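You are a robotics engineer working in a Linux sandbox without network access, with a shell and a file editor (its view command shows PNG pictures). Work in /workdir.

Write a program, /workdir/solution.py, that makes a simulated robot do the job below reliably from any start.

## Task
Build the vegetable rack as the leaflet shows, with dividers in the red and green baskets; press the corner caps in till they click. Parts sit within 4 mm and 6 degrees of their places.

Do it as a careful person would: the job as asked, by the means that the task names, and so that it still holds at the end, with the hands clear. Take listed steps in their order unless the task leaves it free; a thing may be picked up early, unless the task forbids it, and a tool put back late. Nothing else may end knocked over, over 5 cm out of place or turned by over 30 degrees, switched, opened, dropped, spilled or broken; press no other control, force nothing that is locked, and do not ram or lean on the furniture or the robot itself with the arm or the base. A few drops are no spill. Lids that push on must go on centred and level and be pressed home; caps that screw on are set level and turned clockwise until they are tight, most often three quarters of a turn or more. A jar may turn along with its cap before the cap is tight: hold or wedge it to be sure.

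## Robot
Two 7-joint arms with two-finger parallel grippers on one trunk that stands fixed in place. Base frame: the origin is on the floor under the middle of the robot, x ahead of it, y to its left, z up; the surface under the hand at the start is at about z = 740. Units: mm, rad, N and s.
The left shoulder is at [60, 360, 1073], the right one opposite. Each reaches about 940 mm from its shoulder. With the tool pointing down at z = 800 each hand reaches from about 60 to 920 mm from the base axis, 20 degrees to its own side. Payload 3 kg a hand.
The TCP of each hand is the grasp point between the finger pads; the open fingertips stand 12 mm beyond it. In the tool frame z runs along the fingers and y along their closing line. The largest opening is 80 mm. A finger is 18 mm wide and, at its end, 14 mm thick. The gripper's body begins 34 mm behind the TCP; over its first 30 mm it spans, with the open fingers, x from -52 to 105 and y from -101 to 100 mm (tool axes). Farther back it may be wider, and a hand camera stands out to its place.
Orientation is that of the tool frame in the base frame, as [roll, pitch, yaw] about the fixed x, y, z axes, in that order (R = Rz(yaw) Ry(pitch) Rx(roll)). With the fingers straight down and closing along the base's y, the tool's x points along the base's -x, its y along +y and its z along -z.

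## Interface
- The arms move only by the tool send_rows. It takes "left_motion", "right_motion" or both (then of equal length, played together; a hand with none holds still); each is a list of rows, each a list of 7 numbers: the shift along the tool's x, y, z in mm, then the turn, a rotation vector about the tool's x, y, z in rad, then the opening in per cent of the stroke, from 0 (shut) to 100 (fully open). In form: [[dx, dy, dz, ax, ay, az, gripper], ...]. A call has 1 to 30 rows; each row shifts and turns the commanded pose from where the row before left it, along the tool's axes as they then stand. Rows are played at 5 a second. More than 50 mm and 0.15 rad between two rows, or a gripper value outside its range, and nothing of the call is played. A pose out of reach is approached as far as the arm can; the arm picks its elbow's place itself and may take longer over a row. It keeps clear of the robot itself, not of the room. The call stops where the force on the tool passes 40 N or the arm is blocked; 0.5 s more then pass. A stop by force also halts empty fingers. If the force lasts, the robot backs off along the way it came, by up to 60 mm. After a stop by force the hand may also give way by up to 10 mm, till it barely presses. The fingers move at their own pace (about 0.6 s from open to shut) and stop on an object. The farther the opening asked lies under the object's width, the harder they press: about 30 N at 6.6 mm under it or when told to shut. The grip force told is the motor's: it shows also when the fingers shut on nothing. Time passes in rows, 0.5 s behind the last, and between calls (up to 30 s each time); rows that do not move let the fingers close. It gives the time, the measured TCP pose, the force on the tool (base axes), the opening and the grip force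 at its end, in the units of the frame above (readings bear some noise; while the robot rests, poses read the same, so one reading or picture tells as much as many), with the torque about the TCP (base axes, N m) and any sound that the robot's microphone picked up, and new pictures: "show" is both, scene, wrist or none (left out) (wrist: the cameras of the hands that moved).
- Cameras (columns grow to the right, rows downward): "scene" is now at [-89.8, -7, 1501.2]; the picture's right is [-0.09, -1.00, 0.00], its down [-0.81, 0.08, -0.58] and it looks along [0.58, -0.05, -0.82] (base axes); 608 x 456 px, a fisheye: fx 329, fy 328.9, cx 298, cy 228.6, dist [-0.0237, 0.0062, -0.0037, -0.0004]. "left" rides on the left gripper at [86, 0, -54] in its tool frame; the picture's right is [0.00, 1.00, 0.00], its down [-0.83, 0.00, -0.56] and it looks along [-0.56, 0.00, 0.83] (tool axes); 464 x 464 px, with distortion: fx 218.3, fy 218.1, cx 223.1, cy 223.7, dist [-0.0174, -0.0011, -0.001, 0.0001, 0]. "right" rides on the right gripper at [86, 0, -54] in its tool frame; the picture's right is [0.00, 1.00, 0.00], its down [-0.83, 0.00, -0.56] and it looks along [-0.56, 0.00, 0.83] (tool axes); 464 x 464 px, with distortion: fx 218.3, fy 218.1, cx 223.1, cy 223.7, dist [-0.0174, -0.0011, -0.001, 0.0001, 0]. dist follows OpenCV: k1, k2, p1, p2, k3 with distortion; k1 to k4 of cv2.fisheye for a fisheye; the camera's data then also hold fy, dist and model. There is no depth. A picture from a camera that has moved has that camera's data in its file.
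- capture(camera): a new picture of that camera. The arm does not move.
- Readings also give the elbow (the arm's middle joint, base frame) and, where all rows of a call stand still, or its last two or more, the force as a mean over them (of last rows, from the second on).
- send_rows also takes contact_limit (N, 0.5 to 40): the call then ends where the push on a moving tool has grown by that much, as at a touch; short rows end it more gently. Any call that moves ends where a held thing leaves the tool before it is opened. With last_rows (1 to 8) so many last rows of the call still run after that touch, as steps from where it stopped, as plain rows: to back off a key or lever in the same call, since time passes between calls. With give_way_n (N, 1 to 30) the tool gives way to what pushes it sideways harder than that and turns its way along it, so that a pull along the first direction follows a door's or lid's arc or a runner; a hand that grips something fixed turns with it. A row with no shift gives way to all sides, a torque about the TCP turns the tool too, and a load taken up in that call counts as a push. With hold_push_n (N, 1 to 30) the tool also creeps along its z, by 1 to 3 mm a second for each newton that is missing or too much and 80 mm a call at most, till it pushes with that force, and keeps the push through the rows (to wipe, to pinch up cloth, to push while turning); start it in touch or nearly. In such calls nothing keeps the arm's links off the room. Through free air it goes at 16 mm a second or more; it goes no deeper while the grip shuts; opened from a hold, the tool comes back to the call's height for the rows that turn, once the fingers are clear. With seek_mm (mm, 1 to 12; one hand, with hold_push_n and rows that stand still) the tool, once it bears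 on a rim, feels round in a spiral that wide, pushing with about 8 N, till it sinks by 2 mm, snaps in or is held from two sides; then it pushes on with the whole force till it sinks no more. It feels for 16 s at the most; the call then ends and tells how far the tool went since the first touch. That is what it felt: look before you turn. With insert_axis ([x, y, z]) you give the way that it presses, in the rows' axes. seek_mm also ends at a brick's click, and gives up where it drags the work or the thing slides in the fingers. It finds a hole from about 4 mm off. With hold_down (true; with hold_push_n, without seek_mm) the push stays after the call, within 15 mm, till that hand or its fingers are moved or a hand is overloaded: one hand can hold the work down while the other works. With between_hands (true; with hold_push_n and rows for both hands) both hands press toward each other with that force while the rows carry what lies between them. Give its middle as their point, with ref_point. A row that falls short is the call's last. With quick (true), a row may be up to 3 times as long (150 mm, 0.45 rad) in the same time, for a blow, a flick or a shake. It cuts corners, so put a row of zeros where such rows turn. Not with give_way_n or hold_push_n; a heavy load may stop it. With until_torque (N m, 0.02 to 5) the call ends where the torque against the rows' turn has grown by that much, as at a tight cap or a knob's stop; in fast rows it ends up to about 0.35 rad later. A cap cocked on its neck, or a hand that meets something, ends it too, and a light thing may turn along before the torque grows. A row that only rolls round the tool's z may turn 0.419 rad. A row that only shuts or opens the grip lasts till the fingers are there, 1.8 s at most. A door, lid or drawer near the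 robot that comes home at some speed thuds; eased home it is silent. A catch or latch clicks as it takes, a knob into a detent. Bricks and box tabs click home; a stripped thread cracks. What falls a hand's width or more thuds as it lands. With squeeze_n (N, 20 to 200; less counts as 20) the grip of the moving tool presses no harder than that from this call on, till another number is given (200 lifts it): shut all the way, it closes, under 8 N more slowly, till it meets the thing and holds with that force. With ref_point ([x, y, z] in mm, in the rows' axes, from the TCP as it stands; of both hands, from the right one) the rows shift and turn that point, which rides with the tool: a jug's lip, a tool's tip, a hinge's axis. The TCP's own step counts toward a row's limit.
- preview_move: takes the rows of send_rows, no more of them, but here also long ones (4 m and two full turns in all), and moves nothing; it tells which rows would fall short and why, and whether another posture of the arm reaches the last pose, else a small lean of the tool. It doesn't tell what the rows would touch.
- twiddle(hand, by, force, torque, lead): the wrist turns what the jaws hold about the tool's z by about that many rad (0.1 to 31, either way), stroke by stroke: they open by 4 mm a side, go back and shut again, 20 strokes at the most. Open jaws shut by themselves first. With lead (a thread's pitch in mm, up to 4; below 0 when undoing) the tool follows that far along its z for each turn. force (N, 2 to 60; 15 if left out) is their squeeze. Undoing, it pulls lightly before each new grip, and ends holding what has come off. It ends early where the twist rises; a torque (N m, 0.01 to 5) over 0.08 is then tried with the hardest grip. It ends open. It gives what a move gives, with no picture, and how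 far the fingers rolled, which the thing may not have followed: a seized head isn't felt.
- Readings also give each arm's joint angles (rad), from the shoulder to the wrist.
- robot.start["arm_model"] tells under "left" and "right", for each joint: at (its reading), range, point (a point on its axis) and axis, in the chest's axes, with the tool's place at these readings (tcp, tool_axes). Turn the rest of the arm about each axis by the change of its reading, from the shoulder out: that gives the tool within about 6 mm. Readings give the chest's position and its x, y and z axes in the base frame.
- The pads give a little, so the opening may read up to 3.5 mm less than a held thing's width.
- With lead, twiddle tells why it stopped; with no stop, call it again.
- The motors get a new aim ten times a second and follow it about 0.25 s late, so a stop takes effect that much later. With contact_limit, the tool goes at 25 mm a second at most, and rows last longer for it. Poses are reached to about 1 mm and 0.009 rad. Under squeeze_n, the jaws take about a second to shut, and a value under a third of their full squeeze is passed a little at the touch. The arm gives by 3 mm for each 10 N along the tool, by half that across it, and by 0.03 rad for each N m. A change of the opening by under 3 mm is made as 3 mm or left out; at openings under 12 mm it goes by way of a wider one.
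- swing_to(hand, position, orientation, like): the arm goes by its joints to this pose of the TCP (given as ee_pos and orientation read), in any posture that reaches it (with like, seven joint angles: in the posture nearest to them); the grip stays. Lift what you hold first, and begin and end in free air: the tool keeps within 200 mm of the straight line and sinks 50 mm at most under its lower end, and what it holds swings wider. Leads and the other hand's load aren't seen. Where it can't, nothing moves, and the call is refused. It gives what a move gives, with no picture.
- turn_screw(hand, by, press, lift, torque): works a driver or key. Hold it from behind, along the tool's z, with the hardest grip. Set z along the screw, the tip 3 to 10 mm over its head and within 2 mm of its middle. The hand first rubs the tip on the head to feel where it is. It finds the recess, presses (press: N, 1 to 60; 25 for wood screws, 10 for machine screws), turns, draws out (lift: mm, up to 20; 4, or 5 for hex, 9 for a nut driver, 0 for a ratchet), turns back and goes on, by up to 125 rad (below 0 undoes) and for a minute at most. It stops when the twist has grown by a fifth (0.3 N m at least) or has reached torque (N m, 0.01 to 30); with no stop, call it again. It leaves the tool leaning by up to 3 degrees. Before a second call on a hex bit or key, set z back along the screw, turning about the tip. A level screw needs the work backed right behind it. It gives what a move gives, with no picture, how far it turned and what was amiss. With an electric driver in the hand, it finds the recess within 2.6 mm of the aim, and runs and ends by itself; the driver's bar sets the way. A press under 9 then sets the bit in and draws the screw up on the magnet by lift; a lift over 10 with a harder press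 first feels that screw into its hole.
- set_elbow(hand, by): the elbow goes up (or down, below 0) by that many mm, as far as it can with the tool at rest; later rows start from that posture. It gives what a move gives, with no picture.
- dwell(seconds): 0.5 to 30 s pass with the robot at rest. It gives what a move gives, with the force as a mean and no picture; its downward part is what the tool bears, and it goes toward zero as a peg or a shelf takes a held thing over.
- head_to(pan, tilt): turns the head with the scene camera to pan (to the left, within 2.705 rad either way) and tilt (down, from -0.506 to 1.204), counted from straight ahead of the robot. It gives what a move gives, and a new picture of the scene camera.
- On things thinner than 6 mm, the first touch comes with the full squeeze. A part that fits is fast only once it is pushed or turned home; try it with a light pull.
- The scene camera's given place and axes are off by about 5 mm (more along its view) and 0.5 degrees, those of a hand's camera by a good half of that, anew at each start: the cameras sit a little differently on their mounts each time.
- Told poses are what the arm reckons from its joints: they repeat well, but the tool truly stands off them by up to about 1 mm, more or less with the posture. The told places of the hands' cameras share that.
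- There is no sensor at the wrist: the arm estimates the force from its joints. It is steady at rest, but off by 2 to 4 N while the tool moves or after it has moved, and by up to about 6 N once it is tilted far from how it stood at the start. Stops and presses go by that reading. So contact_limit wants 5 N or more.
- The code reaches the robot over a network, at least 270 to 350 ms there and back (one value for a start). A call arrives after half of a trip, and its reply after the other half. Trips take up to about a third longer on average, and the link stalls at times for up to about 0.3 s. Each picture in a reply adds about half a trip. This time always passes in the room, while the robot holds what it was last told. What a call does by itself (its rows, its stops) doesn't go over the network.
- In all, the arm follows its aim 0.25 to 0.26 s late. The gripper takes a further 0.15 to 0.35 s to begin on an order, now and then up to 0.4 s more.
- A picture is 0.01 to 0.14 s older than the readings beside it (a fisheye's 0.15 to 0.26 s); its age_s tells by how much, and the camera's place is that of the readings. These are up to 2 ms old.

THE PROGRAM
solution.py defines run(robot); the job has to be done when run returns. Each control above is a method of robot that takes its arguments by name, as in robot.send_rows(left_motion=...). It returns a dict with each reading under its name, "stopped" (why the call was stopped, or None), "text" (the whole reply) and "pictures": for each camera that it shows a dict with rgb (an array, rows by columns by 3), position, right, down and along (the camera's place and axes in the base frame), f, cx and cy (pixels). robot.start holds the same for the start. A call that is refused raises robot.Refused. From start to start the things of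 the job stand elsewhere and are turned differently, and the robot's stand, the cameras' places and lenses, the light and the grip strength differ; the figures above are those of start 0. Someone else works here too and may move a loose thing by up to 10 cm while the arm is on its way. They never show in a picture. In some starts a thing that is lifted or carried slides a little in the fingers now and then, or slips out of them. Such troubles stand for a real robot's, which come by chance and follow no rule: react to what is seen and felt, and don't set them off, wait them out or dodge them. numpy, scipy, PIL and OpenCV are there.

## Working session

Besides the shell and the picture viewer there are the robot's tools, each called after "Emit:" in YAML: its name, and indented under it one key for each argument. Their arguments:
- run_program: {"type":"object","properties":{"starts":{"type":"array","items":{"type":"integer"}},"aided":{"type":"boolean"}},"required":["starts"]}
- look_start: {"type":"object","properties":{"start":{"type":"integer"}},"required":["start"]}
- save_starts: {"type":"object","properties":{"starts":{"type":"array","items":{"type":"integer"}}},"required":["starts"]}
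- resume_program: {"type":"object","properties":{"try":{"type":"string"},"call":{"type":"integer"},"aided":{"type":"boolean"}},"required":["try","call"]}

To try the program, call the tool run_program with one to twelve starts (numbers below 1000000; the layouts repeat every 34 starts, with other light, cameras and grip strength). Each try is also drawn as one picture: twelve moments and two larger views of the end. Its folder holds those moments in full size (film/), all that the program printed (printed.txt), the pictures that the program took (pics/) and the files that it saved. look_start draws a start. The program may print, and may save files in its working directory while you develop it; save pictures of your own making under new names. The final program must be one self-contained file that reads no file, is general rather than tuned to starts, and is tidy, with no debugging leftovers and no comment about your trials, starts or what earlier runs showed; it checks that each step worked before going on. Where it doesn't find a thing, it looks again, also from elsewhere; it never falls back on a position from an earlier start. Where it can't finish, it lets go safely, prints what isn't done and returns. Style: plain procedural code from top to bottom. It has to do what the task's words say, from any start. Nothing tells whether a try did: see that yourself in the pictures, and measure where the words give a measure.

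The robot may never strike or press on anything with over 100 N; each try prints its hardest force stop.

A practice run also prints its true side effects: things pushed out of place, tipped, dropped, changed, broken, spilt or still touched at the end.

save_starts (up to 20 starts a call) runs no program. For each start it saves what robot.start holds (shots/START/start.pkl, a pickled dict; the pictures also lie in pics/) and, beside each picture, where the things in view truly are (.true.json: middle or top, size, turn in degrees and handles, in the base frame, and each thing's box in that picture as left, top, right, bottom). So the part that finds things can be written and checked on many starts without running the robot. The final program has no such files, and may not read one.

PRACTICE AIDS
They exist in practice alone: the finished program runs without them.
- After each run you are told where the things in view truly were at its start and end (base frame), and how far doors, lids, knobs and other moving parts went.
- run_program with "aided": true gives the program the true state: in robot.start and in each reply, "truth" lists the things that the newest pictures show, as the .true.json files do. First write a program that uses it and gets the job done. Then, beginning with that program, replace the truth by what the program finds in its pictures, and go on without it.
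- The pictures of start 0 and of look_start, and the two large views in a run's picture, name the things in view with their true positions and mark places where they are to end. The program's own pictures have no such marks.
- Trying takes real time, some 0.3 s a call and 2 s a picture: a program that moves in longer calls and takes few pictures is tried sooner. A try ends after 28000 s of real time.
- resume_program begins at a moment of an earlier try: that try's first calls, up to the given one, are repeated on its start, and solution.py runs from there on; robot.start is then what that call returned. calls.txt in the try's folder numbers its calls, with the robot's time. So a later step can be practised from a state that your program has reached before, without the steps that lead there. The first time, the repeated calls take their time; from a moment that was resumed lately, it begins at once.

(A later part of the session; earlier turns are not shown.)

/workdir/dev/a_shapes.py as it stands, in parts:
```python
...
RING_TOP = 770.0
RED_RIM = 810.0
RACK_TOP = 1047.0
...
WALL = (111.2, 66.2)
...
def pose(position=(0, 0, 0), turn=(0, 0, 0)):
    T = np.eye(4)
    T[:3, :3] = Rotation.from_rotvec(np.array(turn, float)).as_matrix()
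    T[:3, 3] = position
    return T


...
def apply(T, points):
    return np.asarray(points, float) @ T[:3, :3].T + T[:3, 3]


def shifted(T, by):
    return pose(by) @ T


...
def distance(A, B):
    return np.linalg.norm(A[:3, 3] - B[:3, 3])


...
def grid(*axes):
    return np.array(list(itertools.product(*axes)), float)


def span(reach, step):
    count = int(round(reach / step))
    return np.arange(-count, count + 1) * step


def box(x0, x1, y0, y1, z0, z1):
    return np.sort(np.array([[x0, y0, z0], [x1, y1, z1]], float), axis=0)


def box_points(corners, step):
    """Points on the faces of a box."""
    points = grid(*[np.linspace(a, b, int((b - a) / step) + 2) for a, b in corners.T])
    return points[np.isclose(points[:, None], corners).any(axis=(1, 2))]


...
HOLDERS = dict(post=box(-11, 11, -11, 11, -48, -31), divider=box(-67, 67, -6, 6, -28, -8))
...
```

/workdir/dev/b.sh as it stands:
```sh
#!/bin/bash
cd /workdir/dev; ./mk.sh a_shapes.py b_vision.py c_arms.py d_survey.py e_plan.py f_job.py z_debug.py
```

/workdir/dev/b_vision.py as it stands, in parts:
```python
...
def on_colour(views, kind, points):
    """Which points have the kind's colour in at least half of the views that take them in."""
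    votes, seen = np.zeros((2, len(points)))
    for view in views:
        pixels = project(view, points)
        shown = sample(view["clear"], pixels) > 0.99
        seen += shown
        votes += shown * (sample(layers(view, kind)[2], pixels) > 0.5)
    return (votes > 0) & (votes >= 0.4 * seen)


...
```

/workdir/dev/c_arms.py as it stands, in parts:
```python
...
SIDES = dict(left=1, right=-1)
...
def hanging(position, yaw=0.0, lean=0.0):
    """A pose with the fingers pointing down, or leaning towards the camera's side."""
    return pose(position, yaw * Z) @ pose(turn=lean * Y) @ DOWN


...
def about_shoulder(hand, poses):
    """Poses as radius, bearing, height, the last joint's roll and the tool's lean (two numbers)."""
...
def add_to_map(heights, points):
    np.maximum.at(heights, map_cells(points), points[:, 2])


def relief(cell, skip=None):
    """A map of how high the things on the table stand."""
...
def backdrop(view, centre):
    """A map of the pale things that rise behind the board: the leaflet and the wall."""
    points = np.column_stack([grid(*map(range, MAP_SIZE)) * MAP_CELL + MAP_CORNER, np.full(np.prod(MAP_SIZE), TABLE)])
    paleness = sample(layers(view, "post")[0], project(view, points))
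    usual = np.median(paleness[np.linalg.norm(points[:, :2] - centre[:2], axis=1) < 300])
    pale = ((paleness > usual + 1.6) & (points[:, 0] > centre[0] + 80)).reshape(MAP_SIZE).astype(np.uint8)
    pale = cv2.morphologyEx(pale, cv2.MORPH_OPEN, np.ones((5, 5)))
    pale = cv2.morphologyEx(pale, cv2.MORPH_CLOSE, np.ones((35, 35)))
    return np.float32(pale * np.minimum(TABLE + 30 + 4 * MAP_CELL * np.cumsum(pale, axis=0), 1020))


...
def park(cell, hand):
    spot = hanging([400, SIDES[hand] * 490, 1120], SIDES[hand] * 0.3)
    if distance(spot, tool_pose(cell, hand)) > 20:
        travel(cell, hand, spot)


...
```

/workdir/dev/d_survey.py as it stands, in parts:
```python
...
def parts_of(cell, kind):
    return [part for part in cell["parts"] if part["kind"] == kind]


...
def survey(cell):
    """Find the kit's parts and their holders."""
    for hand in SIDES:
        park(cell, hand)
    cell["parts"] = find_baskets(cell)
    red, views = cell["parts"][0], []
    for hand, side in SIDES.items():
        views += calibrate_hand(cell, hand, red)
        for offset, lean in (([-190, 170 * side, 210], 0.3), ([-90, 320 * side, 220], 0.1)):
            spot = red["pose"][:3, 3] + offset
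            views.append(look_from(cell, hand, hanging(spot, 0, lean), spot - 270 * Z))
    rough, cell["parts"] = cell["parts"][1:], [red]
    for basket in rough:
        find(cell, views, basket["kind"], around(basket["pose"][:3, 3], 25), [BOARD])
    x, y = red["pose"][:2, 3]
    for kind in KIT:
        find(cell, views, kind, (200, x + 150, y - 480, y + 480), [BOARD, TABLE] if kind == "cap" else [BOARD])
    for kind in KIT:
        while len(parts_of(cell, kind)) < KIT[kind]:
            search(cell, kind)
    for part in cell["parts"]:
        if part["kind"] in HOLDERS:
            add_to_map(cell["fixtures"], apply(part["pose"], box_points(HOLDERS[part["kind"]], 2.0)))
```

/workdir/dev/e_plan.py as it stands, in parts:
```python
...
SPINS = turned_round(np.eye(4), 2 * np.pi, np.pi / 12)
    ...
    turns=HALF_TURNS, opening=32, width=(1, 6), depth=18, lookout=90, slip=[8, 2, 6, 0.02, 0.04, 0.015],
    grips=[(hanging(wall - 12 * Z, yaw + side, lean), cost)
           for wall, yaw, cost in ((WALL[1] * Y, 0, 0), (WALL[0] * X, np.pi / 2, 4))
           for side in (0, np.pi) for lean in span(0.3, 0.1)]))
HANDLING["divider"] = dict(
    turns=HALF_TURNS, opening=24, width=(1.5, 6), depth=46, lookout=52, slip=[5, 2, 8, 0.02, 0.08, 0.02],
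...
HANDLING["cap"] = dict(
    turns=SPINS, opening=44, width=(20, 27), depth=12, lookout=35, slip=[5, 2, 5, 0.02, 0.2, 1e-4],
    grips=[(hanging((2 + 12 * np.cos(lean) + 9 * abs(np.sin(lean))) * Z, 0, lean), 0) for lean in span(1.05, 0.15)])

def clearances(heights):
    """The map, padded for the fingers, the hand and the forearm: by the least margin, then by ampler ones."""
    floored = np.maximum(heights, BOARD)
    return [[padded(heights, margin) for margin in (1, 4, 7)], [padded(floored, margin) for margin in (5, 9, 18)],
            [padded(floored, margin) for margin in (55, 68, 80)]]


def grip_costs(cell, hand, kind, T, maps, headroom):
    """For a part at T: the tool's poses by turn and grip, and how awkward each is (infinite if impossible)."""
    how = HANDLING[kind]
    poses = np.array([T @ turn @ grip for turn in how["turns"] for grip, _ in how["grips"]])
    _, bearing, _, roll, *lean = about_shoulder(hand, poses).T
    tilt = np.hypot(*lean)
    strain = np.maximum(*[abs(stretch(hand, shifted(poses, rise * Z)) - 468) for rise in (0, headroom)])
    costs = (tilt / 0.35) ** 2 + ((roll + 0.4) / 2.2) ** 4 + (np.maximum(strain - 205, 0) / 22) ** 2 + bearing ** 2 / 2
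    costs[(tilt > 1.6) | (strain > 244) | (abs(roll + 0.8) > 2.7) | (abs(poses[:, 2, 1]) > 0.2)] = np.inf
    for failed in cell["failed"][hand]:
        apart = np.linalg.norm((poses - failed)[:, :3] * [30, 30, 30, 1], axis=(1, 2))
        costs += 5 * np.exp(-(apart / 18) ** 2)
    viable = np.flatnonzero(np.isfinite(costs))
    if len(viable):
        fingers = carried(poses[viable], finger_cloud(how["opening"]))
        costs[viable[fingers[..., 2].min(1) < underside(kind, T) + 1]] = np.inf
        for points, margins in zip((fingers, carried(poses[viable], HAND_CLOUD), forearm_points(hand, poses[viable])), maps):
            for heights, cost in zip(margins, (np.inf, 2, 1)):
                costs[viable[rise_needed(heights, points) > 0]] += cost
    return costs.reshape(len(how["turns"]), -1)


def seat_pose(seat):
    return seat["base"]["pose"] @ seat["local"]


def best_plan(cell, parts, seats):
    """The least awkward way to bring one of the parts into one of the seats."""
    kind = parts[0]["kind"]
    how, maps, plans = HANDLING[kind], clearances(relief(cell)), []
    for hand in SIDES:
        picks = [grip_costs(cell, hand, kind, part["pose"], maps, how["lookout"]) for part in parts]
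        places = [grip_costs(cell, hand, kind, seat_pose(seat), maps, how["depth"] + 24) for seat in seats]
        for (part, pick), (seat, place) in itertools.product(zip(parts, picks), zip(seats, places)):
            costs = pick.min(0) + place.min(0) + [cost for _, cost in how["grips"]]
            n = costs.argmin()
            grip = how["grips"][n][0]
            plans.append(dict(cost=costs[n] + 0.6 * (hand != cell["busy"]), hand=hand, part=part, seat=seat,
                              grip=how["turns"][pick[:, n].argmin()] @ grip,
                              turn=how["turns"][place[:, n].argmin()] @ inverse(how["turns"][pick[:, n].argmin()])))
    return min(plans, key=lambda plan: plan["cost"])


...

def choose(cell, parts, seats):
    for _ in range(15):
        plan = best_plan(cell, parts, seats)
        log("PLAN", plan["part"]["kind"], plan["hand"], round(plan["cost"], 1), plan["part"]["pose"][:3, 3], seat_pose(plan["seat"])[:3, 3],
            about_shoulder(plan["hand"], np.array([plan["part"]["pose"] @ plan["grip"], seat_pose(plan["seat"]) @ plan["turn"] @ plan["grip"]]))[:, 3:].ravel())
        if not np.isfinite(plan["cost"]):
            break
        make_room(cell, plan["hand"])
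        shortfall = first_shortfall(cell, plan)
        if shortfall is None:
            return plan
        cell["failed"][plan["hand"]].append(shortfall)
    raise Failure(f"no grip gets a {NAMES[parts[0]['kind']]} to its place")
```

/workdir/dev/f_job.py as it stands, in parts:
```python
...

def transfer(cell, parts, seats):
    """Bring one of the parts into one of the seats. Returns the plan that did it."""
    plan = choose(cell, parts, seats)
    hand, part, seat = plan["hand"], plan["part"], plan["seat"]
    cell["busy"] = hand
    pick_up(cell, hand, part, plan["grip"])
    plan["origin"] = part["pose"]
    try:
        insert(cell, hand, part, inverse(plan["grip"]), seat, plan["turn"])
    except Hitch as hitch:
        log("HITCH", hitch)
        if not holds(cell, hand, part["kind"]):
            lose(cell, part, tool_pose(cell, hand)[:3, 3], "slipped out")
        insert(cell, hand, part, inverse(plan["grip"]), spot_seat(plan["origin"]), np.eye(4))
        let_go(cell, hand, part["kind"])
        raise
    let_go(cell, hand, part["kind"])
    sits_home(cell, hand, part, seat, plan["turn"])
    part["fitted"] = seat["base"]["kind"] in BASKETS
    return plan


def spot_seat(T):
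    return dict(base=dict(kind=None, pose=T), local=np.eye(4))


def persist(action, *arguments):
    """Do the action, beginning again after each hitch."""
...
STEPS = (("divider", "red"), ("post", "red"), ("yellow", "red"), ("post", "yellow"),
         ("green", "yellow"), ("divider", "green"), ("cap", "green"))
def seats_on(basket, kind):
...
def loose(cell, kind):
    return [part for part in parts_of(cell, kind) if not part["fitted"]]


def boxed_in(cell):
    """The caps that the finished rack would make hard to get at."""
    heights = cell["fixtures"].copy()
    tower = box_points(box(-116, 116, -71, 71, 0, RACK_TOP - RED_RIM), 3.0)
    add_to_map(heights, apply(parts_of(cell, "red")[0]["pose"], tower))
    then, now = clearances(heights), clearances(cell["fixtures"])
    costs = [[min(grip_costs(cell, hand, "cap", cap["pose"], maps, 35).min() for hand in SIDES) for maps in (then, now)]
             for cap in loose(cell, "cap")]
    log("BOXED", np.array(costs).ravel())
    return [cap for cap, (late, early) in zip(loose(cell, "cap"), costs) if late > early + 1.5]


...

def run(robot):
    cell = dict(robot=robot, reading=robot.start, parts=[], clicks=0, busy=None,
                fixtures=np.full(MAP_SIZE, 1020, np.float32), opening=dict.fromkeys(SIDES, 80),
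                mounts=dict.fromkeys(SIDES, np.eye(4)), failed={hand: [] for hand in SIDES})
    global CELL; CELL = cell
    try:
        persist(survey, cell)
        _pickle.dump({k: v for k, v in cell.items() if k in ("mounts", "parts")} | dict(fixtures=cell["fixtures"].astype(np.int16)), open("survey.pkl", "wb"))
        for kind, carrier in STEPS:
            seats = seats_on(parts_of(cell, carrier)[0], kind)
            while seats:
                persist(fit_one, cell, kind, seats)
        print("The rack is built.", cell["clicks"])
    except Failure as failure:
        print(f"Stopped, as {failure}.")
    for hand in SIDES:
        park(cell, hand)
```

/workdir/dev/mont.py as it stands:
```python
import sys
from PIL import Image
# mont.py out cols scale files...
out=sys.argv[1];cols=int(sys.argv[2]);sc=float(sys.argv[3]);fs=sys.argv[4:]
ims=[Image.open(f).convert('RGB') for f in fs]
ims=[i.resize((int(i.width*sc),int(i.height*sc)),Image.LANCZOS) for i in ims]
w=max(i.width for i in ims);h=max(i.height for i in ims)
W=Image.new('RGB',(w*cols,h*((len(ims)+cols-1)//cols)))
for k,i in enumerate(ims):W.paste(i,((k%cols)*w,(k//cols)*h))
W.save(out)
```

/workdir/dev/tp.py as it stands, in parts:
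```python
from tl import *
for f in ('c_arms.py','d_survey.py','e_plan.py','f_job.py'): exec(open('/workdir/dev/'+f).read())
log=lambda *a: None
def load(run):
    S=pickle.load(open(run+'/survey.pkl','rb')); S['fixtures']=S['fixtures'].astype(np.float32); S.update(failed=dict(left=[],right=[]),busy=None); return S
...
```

```bash
cd /workdir && python3 dev/mont.py v/a.png 2 1 runs/011_start*/pics/00[1-9]_scene.png
```

```text
(no output)
```

View /workdir/v/a.png

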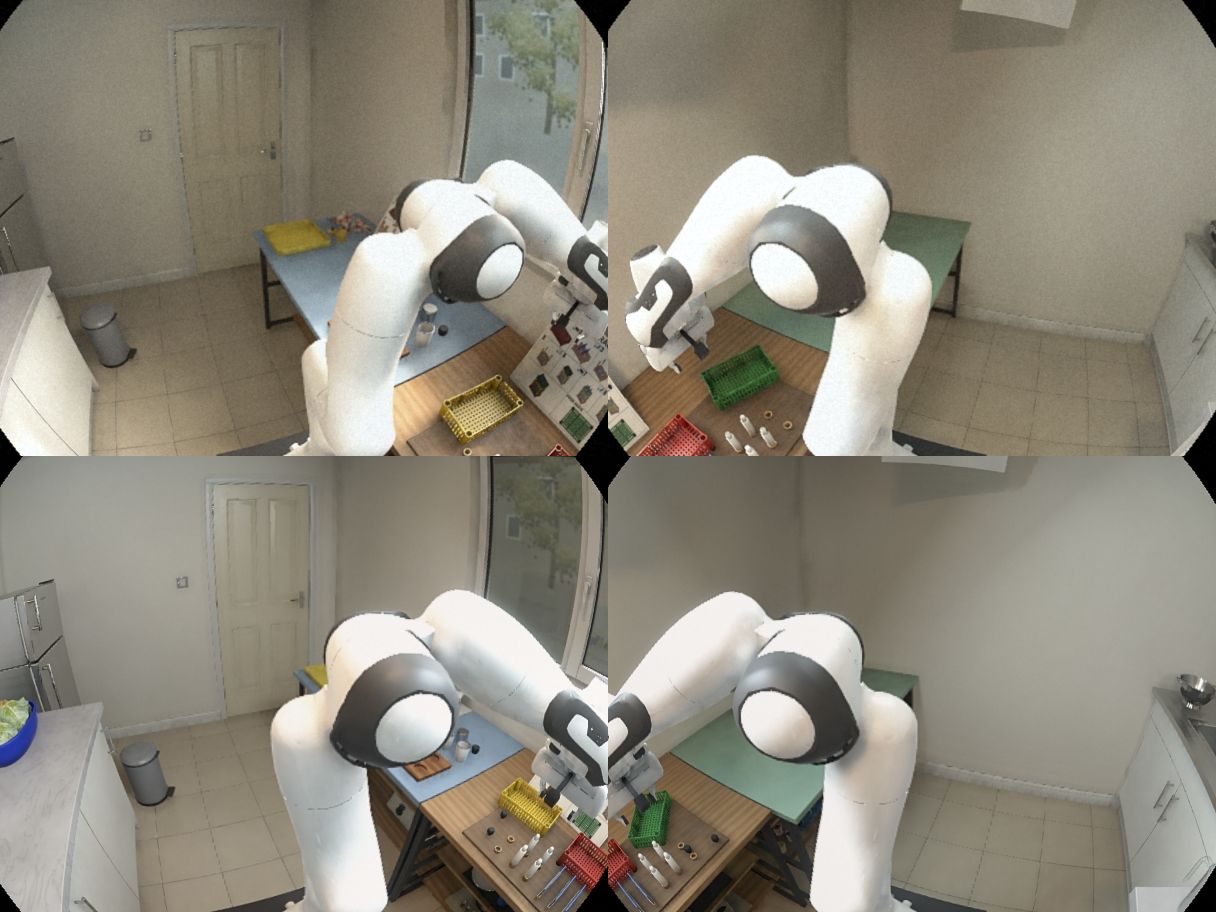

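```bash
cd /workdir/dev && python3 - <<'E'
s=open('c_arms.py').read()
s=s.replace('''hanging([400, SIDES[hand] * 490, 1120], SIDES[hand] * 0.3)''','''hanging([330, SIDES[hand] * 670, 1150], SIDES[hand] * 0.5)''')
s=s.replace('''    pale = cv2.morphologyEx(pale, cv2.MORPH_CLOSE, np.ones((35, 35)))
''','''    pale = np.maximum.accumulate(cv2.morphologyEx(pale, cv2.MORPH_CLOSE, np.ones((35, 35))), axis=0)
''')
open('c_arms.py','w').write(s)
s=open('b_vision.py').read()
s=s.replace('''    """Which points have the kind's colour in at least half of the views that take them in."""''','''    """Which points have the kind's colour in a good share of the views that take them in, and not just in one."""''')
s=s.replace('''    return (votes > 0) & (votes >= 0.4 * seen)''','''    return votes >= np.maximum(0.4 * seen, min(len(views), 2))''')
open('b_vision.py','w').write(s)
s=open('d_survey.py').read()
s=s.replace('''(([-190, 170 * side, 210], 0.3), ([-90, 320 * side, 220], 0.1)):''','''(([-200, 130 * side, 210], 0.3), ([-200, 330 * side, 210], 0.3), ([-110, 300 * side, 230], 0.1)):''')
open('d_survey.py','w').write(s)
s=open('e_plan.py').read()
s=s.replace('''           for wall, yaw, cost in ((WALL[1] * Y, 0, 0), (WALL[0] * X, np.pi / 2, 4))
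''','''           for wall, yaw, cost in ((WALL[1] * Y, 0, 0), (WALL[1] * Y + 58 * X, 0, 5), (WALL[1] * Y - 58 * X, 0, 5),
                                   (WALL[0] * X, np.pi / 2, 5))
''')
s=s.replace('''turns=SPINS, opening=44, width=(20, 27)''','''turns=SPINS, opening=37, width=(20, 27)''')
s=s.replace('''    grips=[(hanging((2 + 12 * np.cos(lean) + 9 * abs(np.sin(lean))) * Z, 0, lean), 0) for lean in span(1.05, 0.15)])''',
'''    grips=[(hanging((2 + 10 * np.cos(lean) + 9 * abs(np.sin(lean))) * Z, 0, lean) @ pose(-2 * Z), 0)
           for lean in span(1.5, 0.15)])''')
s=s.replace("for margin in (5, 9, 18)]","for margin in (3, 9, 18)]")
s=s.replace("bearing ** 2 / 2","bearing ** 2")
s=s.replace('''        costs += 5 * np.exp(-(apart / 18) ** 2)''','''        costs += 200 / (1 + apart) ** 1.7''')
open('e_plan.py','w').write(s)
s=open('f_job.py').read()
a=s.index('def boxed_in'); b=s.index('def run(')
s=s[:a]+'''def pick_cost(cell, part, maps):
    return min(grip_costs(cell, hand, part["kind"], part["pose"], maps, 35).min() for hand in SIDES)


def boxed_in(cell):
    """The caps that the finished rack would make hard to get at."""
    heights = cell["fixtures"].copy()
    tower = box_points(box(-116, 116, -71, 71, 0, RACK_TOP - RED_RIM), 3.0)
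    add_to_map(heights, apply(parts_of(cell, "red")[0]["pose"], tower))
    built, bare = clearances(heights), clearances(cell["fixtures"])
    log("BOXED", [(round(pick_cost(cell, cap, built), 1), round(pick_cost(cell, cap, bare), 1)) for cap in loose(cell, "cap")])
    return [cap for cap in loose(cell, "cap") if pick_cost(cell, cap, built) > pick_cost(cell, cap, bare) + 2]


def fit_one(cell, kind, seats):
    """Fill one of the seats. A cap that the rack would box in is freed, and moved to a ring that a post has left."""
    parts, open_seats, base = loose(cell, kind), seats, seats[0]["base"]
    caps = boxed_in(cell) if base["kind"] == "red" and kind in HOLDERS else []
    maps = clearances(relief(cell))
    free = [cap for cap in caps if kind == "post" and pick_cost(cell, cap, maps) < 8]
    if caps:
        open_seats = [max(seats, key=lambda seat: min(distance(seat_pose(seat), cap["pose"]) for cap in caps))]
        parts = [max(parts, key=lambda part: distance(part["pose"], base["pose"]) if free
                     else -min(distance(part["pose"], cap["pose"]) for cap in caps))]
    plan = transfer(cell, parts, open_seats)
    seats[:] = [seat for seat in seats if seat is not plan["seat"]]
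    if free:
        persist(lambda: transfer(cell, boxed_in(cell), [spot_seat(pose([*plan["origin"][:2, 3], RING_TOP]))]))


'''+s[b:]
open('f_job.py','w').write(s)
E
./b.sh; cat > t17.py <<'E'
from tp import *
import sys
def transfer(cell,parts,seats):
    p=best_plan(cell,parts,seats); h=p['hand']; cell['busy']=h
    a=about_shoulder(h,np.array([p['part']['pose']@p['grip'],seat_pose(p['seat'])@p['turn']@p['grip']]))
    print(f" {p['part']['kind'][0]}{h[0]}{p['cost']:.0f}"+(f"/{np.hypot(*a[0,4:]):.2f}/{np.hypot(*a[1,4:]):.2f}" if np.hypot(*a[0,4:])>.02 else ''),end='')
    p['origin']=p['part']['pose'];p['part']['pose']=seat_pose(p['seat'])@p['turn'];p['part']['fitted']=p['seat']['base']['kind'] is not None
    return p
for run in sys.argv[1:]:
    cell=load(run); print(run[-8:],end='')
    for kind,carrier in STEPS:
        seats=seats_on(parts_of(cell,carrier)[0],kind); print(' |',end='')
        while seats: fit_one(cell,kind,seats)
    print()
E
timeout 500 python3 t17.py ../runs/010_start*
```

```text
built
0_start0 |Traceback (most recent call last):
  File "/workdir/dev/t17.py", line 13, in <module>
    while seats: fit_one(cell,kind,seats)
                 ~~~~~~~^^^^^^^^^^^^^^^^^
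  File "<string>", line 187, in fit_one
  File "<string>", line 109, in transfer
  File "<string>", line 104, in choose
  File "<string>", line 203, in make_room
  File "<string>", line 197, in park
  File "<string>", line 145, in tool_pose
KeyError: 'reading'
```

```bash
cd /workdir/dev && sed -i 's/^for run in sys.argv/import tp; tp.transfer=transfer\nfor run in sys.argv/' t17.py && timeout 500 python3 t17.py ../runs/010_start*
```

```text
0_start0 | dr2 dr2 | pr1 pr2/0.15/0.15 pr2 pl2 | yl1 | pl2 pl2 pl3 pl3 | gr1 | dr1 dr1 | cl3/0.15/0.15 cl4 cr4 cr5/0.30/0.30
_start12 | dlinf/0.45/0.45 dl2 | pr2 pr2 cr10/0.30/0.30 pr1 pl2 | yl0 | pl1 pr2 pr1 pr2 | gr0 | dr1 dr1 | cr2 cr3 cl3 cl2
_start20 | dlinf/0.45/0.45 dl2 | pl2 cr7 pr1 pr2 pl2 | yl0 | pl1 pr2 pr3 pr3 | gr0 | dr1 dl1 | cr3 cr4 cr4/0.30/0.30 cr10/0.48/0.60
0_start3 | dl4/0.22/0.22 dr6/0.23/0.22 | pr1 pl2 pl5/0.45/0.45 pr6/0.45/0.45 | yl1/0.10/0.10 | pl1 pr2 pl6/0.45/0.45 pr7/0.45/0.45 | glinf/0.30/0.30 | dl4/0.23/0.22 dr7/0.37/0.37 | cr3/0.15/0.15 cl3 cl7/0.45/0.45 cr11/0.60/0.60
```

```bash
cd /workdir/dev && cat > t18.py <<'E'
from tp import *
c=load('../runs/010_start3'); g=parts_of(c,'green')[0]; red=c['parts'][0]
c['parts']=[red,g]; maps=clearances(relief(c))
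for h in SIDES:
    print(h,grip_costs(c,h,'green',g['pose'],maps,90).min(0).reshape(-1,7).round(0).tolist())
    print(h,grip_costs(c,h,'green',shifted(red['pose'],220*Z),maps,42).min(0).reshape(-1,7).round(0).tolist())
c['parts']+=[dict(kind='yellow',pose=shifted(red['pose'],110*Z))]+[dict(kind='post',pose=red['pose']@pose([x,y,140])) for x,y in SOCKETS]; maps=clearances(relief(c))
h='right'
print(h,grip_costs(c,h,'green',g['pose'],maps,90).min(0).reshape(-1,7).round(0).tolist())
print(h,grip_costs(c,h,'green',shifted(red['pose'],220*Z),maps,42).min(0).reshape(-1,7).round(0).tolist())
E
python3 t18.py
```

```text
left [[inf, inf, inf, inf, inf, inf, inf], [inf, inf, inf, inf, inf, inf, inf], [inf, inf, inf, inf, inf, inf, inf], [inf, inf, inf, inf, inf, inf, inf], [inf, inf, inf, inf, inf, inf, inf], [inf, inf, inf, inf, inf, inf, inf], [inf, inf, inf, inf, inf, inf, inf], [inf, inf, inf, inf, inf, inf, inf]]
left [[inf, inf, inf, inf, inf, inf, inf], [1.0, 1.0, 2.0, 3.0, inf, inf, inf], [inf, inf, inf, inf, inf, inf, inf], [1.0, 0.0, 0.0, 1.0, 1.0, 3.0, inf], [inf, inf, inf, inf, inf, inf, inf], [3.0, inf, inf, inf, inf, inf, inf], [inf, inf, inf, inf, 4.0, 2.0, 2.0], [1.0, 1.0, 3.0, inf, inf, inf, inf]]
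right [[inf, inf, 2.0, 1.0, 1.0, 2.0, 2.0], [inf, 1.0, 0.0, 0.0, 2.0, inf, inf], [inf, 2.0, 1.0, 1.0, 1.0, 2.0, 2.0], [2.0, 1.0, 0.0, 0.0, 0.0, 1.0, 2.0], [inf, inf, inf, inf, 4.0, 3.0, 3.0], [4.0, 3.0, 3.0, inf, inf, inf, inf], [inf, inf, inf, inf, inf, inf, inf], [2.0, 1.0, 0.0, 0.0, 1.0, 4.0, inf]]
right [[2.0, 3.0, inf, inf, inf, inf, inf], [inf, inf, inf, inf, inf, inf, inf], [inf, inf, inf, inf, inf, inf, inf], [inf, inf, inf, inf, inf, inf, inf], [1.0, 1.0, 1.0, 2.0, inf, inf, inf], [inf, inf, inf, inf, inf, inf, inf], [1.0, 2.0, inf, inf, inf, inf, inf], [inf, inf, inf, inf, inf, 4.0, 2.0]]
right [[inf, inf, 2.0, 1.0, 1.0, 2.0, 2.0], [inf, 1.0, 0.0, 0.0, 2.0, inf, inf], [inf, 2.0, 1.0, 1.0, 1.0, 2.0, 2.0], [2.0, 1.0, 0.0, 0.0, 0.0, 1.0, 2.0], [inf, inf, inf, inf, 4.0, 3.0, 3.0], [4.0, 3.0, 3.0, inf, inf, inf, inf], [inf, inf, inf, inf, inf, inf, inf], [2.0, 3.0, inf, inf, inf, inf, inf]]
right [[2.0, 3.0, inf, inf, inf, inf, inf], [inf, inf, inf, inf, inf, inf, inf], [inf, inf, inf, inf, inf, inf, inf], [inf, inf, inf, inf, inf, inf, inf], [1.0, 1.0, 1.0, 2.0, inf, inf, inf], [inf, inf, inf, inf, inf, inf, inf], [1.0, 2.0, inf, inf, inf, inf, inf], [inf, inf, inf, inf, inf, 4.0, 2.0]]
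```

```bash
cd /workdir/dev && python3 - <<'E'
s=open('e_plan.py').read()
a=s.index('    grips=[(hanging(wall'); b=s.index('HANDLING["divider"]')
s=s[:a]+'''    grips=[(hanging([x, WALL[1], -12], yaw, lean), abs(x) / 14)
           for x, yaw, lean in grid((-58, -20, 0, 20, 58), (0, np.pi), span(0.3, 0.075))]
    + [(hanging([WALL[0], y, -12], yaw, lean), 5)
       for y, yaw, lean in grid((-20, 0, 20), (-np.pi / 2, np.pi / 2), span(0.3, 0.075))]))
'''+s[b:]
s=s.replace('''def best_plan(cell, parts, seats):
    """The least awkward way to bring one of the parts into one of the seats."""''','''def best_plan(cell, parts, seats, liking):
    """The least awkward way to bring one of the parts into one of the seats; liking adds to a pair's cost."""''')
s=s.replace('''cost=costs[n] + 0.6 * (hand != cell["busy"]), hand=hand, part=part, seat=seat,
''','''cost=costs[n] + 0.6 * (hand != cell["busy"]) + liking(part, seat),
                              hand=hand, part=part, seat=seat,
''')
s=s.replace("def choose(cell, parts, seats):","def choose(cell, parts, seats, liking):").replace("best_plan(cell, parts, seats)\n","best_plan(cell, parts, seats, liking)\n")
open('e_plan.py','w').write(s)
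s=open('f_job.py').read()
s=s.replace("def transfer(cell, parts, seats):","def transfer(cell, parts, seats, liking=lambda part, seat: 0):").replace("choose(cell, parts, seats)","choose(cell, parts, seats, liking)")
a=s.index('    parts, open_seats, base'); b=s.index('    seats[:] =')
s=s[:a]+'''    caps = boxed_in(cell) if kind == "post" and seats[0]["base"]["kind"] == "red" else []
    maps = clearances(relief(cell))
    free = [cap for cap in caps if pick_cost(cell, cap, maps) < 8]

    def liking(part, seat):
        to_part, to_seat = (min([distance(T, cap["pose"]) for cap in caps], default=0)
                            for T in (part["pose"], seat_pose(seat)))
        return ((-distance(part["pose"], seat["base"]["pose"]) if free else to_part) - to_seat) / 15

    plan = transfer(cell, loose(cell, kind), seats, liking)
'''+s[b:]
open('f_job.py','w').write(s)
E
./b.sh; sed -i 's/def transfer(cell,parts,seats):/def transfer(cell,parts,seats,liking=lambda a,b:0):/; s/best_plan(cell,parts,seats)/best_plan(cell,parts,seats,liking)/' t17.py; timeout 500 python3 t17.py ../runs/010_start{3,12,20}
```

```text
built
0_start3 | dl4/0.22/0.22 dr6/0.23/0.22 | pr1 pl2 pl5/0.45/0.45 pr6/0.45/0.45 | yl1/0.07/0.08 | pl1 pr2 pl6/0.45/0.45 pr7/0.45/0.45 | gr8/0.08/0.07 | dl4/0.23/0.22 dr7/0.37/0.37 | cr3/0.15/0.15 cl3 cl7/0.45/0.45 cr11/0.60/0.60
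_start12 | dr2 dr2 | pr-12 pr-34 cr13/0.30/0.30 pr1 pl2 | yl0 | pl1 pl2 pr2 pr1 | gr0 | dr1 dr1 | cr2 cr2 cr3 cl3
_start20 | dl3 dl2 | pl-37 cl7/0.15/0.15 pl1 pl2 pl2 | yl0 | pr2 pr2 pr2 pr3 | gr0 | dr1 dl1 | cl3/0.15/0.15 cl4 cl4/0.30/0.30 cr9/0.48/0.60
```

```bash
cd /workdir/dev && cat > sm.py <<'E'
import sys,re,glob,numpy as np
def nums(s): return [float(x) for x in re.findall(r'-?\d+\.?\d*(?:e-?\d+)?',s)]
for run in sorted(sum([glob.glob('/workdir/runs/'+a+'*') for a in sys.argv[1:]],[])):
    try: L=open(run+'/log.txt').read().split('\n')
    except Exception: continue
    out=[];Q={}
    for n,l in enumerate(L):
        l=re.sub(' +',' ',l); w=l.split(' '); bad=False
        if w[0] in('PRE','HELD','RACK','HOME','CAL'):
            q=float(w[2]); v=nums(l[l.index('['):].split('|')[0])
            if not(w[0]=='RACK' and q==0): Q.setdefault(w[0],[]).append(q); bad=q<.6
            if w[0]!='CAL': bad|=max(map(abs,v[:3]))>(4 if w[0] in('RACK','PRE') else 3)
            if w[0] in('HELD','HOME'): bad|=max(map(abs,v[3:6]))>.05
        elif w[0]=='DOWN': bad='(0, 0) True' not in l or abs(float(w[-1]))>3
        elif w[0]=='FIND': bad=.5<float(w[2])<.68 and w[1] not in('yellow','green')
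        elif w[0] in('HITCH','PREVIEW','NOTE'): bad=True
        elif w[0].isdigit(): bad=('stopped' in l and 'as much as was asked' not in l) or ('heard' in l and 'snap' not in l) or 'reach' in l
        if bad: out.append(f'   {n+1}: '+(l[:190] if not w[0].isdigit() else ' '.join(w[:9])+' '+l[l.rindex(']'):][:120]))
    print(run.split('/')[-1],L[-2][:40],{k:min(v) for k,v in Q.items()}); print('\n'.join(out[:14])) if out else None
E
python3 sm.py 010
```

```text
010_start0 cpu 119.912228658 real 521.1294927597046 {'CAL': 0.9, 'PRE': 0.8, 'HELD': 0.78, 'RACK': 0.86, 'HOME': 0.63}
010_start12 cpu 58.253651725 real 178.849538564682 {'CAL': 0.84, 'PRE': 0.74, 'HELD': 0.73, 'RACK': 0.82, 'HOME': 0.82}
   53: FIND cap 0.64 [ 372.36 -468.41 752.51] -0.0 True True
010_start20 cpu 129.800577852 real 542.1121389865875 {'CAL': 0.86, 'PRE': 0.66, 'HELD': 0.83, 'RACK': 0.82, 'HOME': 0.78}
   193: HELD yellow 0.93 [0.55 0.18 5.18] [-0. 0. -0.] | err [ 0.26 -0.77 -0.04] tilt 0/0
   306: HELD divider 0.95 [ 2.47 -0.41 -4.24] [ 0. -0.01 -0. ] | err [-1.64 0.03 3.63] tilt 1/0
   310: DOWN divider (0, 0) True 4.1
   399: PREVIEW 10 right hand would fall short: row 7, 8, 9, 10 (row 7: the arm would meet the other arm; short by 13.0 mm and 0.035 rad; another posture of the arm reaches the last pose)
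   401: PREVIEW 11 right hand would fall short: row 9, 10, 11 (row 9: the arm would meet the other arm; short by 39.0 mm and 0.017 rad; another posture of the arm reaches the last pose)
   403: PREVIEW 10 right hand would fall short: row 7, 8, 9, 10 (row 7: the arm would meet the other arm; short by 13.0 mm and 0.035 rad; another posture of the arm reaches the last pose)
   405: PREVIEW 11 right hand would fall short: row 9, 10, 11 (row 9: the arm would meet the other arm; short by 39.0 mm and 0.017 rad; another posture of the arm reaches the last pose)
   407: PREVIEW 10 right hand would fall short: row 8 (row 8: the arm would meet the other arm; short by 11.0 mm and 0.035 rad; another posture of the arm reaches the last pose)
   409: PREVIEW 10 right hand would fall short: row 7, 8, 9, 10 (row 7: the arm would meet the other arm; short by 57.0 mm and 0.122 rad; no clear posture reaches the last pose from here; it does wi
   411: PREVIEW 11 right hand would fall short: row 9 (row 9: the arm would meet the other arm; short by 11.0 mm and 0.0 rad; another posture of the arm reaches the last pose)
   413: PREVIEW 10 right hand would fall short: row 8 (row 8: the arm would meet the other arm; short by 11.0 mm and 0.035 rad; another posture of the arm reaches the last pose)
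   415: PREVIEW 11 right hand would fall short: row 9, 10, 11 (row 9: the arm would meet the other arm; short by 39.0 mm and 0.017 rad; another posture of the arm reaches the last pose)
   417: PREVIEW 10 right hand would fall short: row 7, 8, 9, 10 (row 7: the arm would meet the other arm; short by 57.0 mm and 0.122 rad; no clear posture reaches the last pose from here; it does wi
   419: PREVIEW 10 right hand would fall short: row 8 (row 8: the arm would meet the other arm; short by 11.0 mm and 0.035 rad; another posture of the arm reaches the last pose)
010_start3 cpu 90.792508044 real 353.02038955688477 {'CAL': 0.88, 'PRE': 0.67, 'HELD': 0.72, 'RACK': 0.85, 'HOME': 0.69}
   263: DOWN post (0, 0) False -0.2
```

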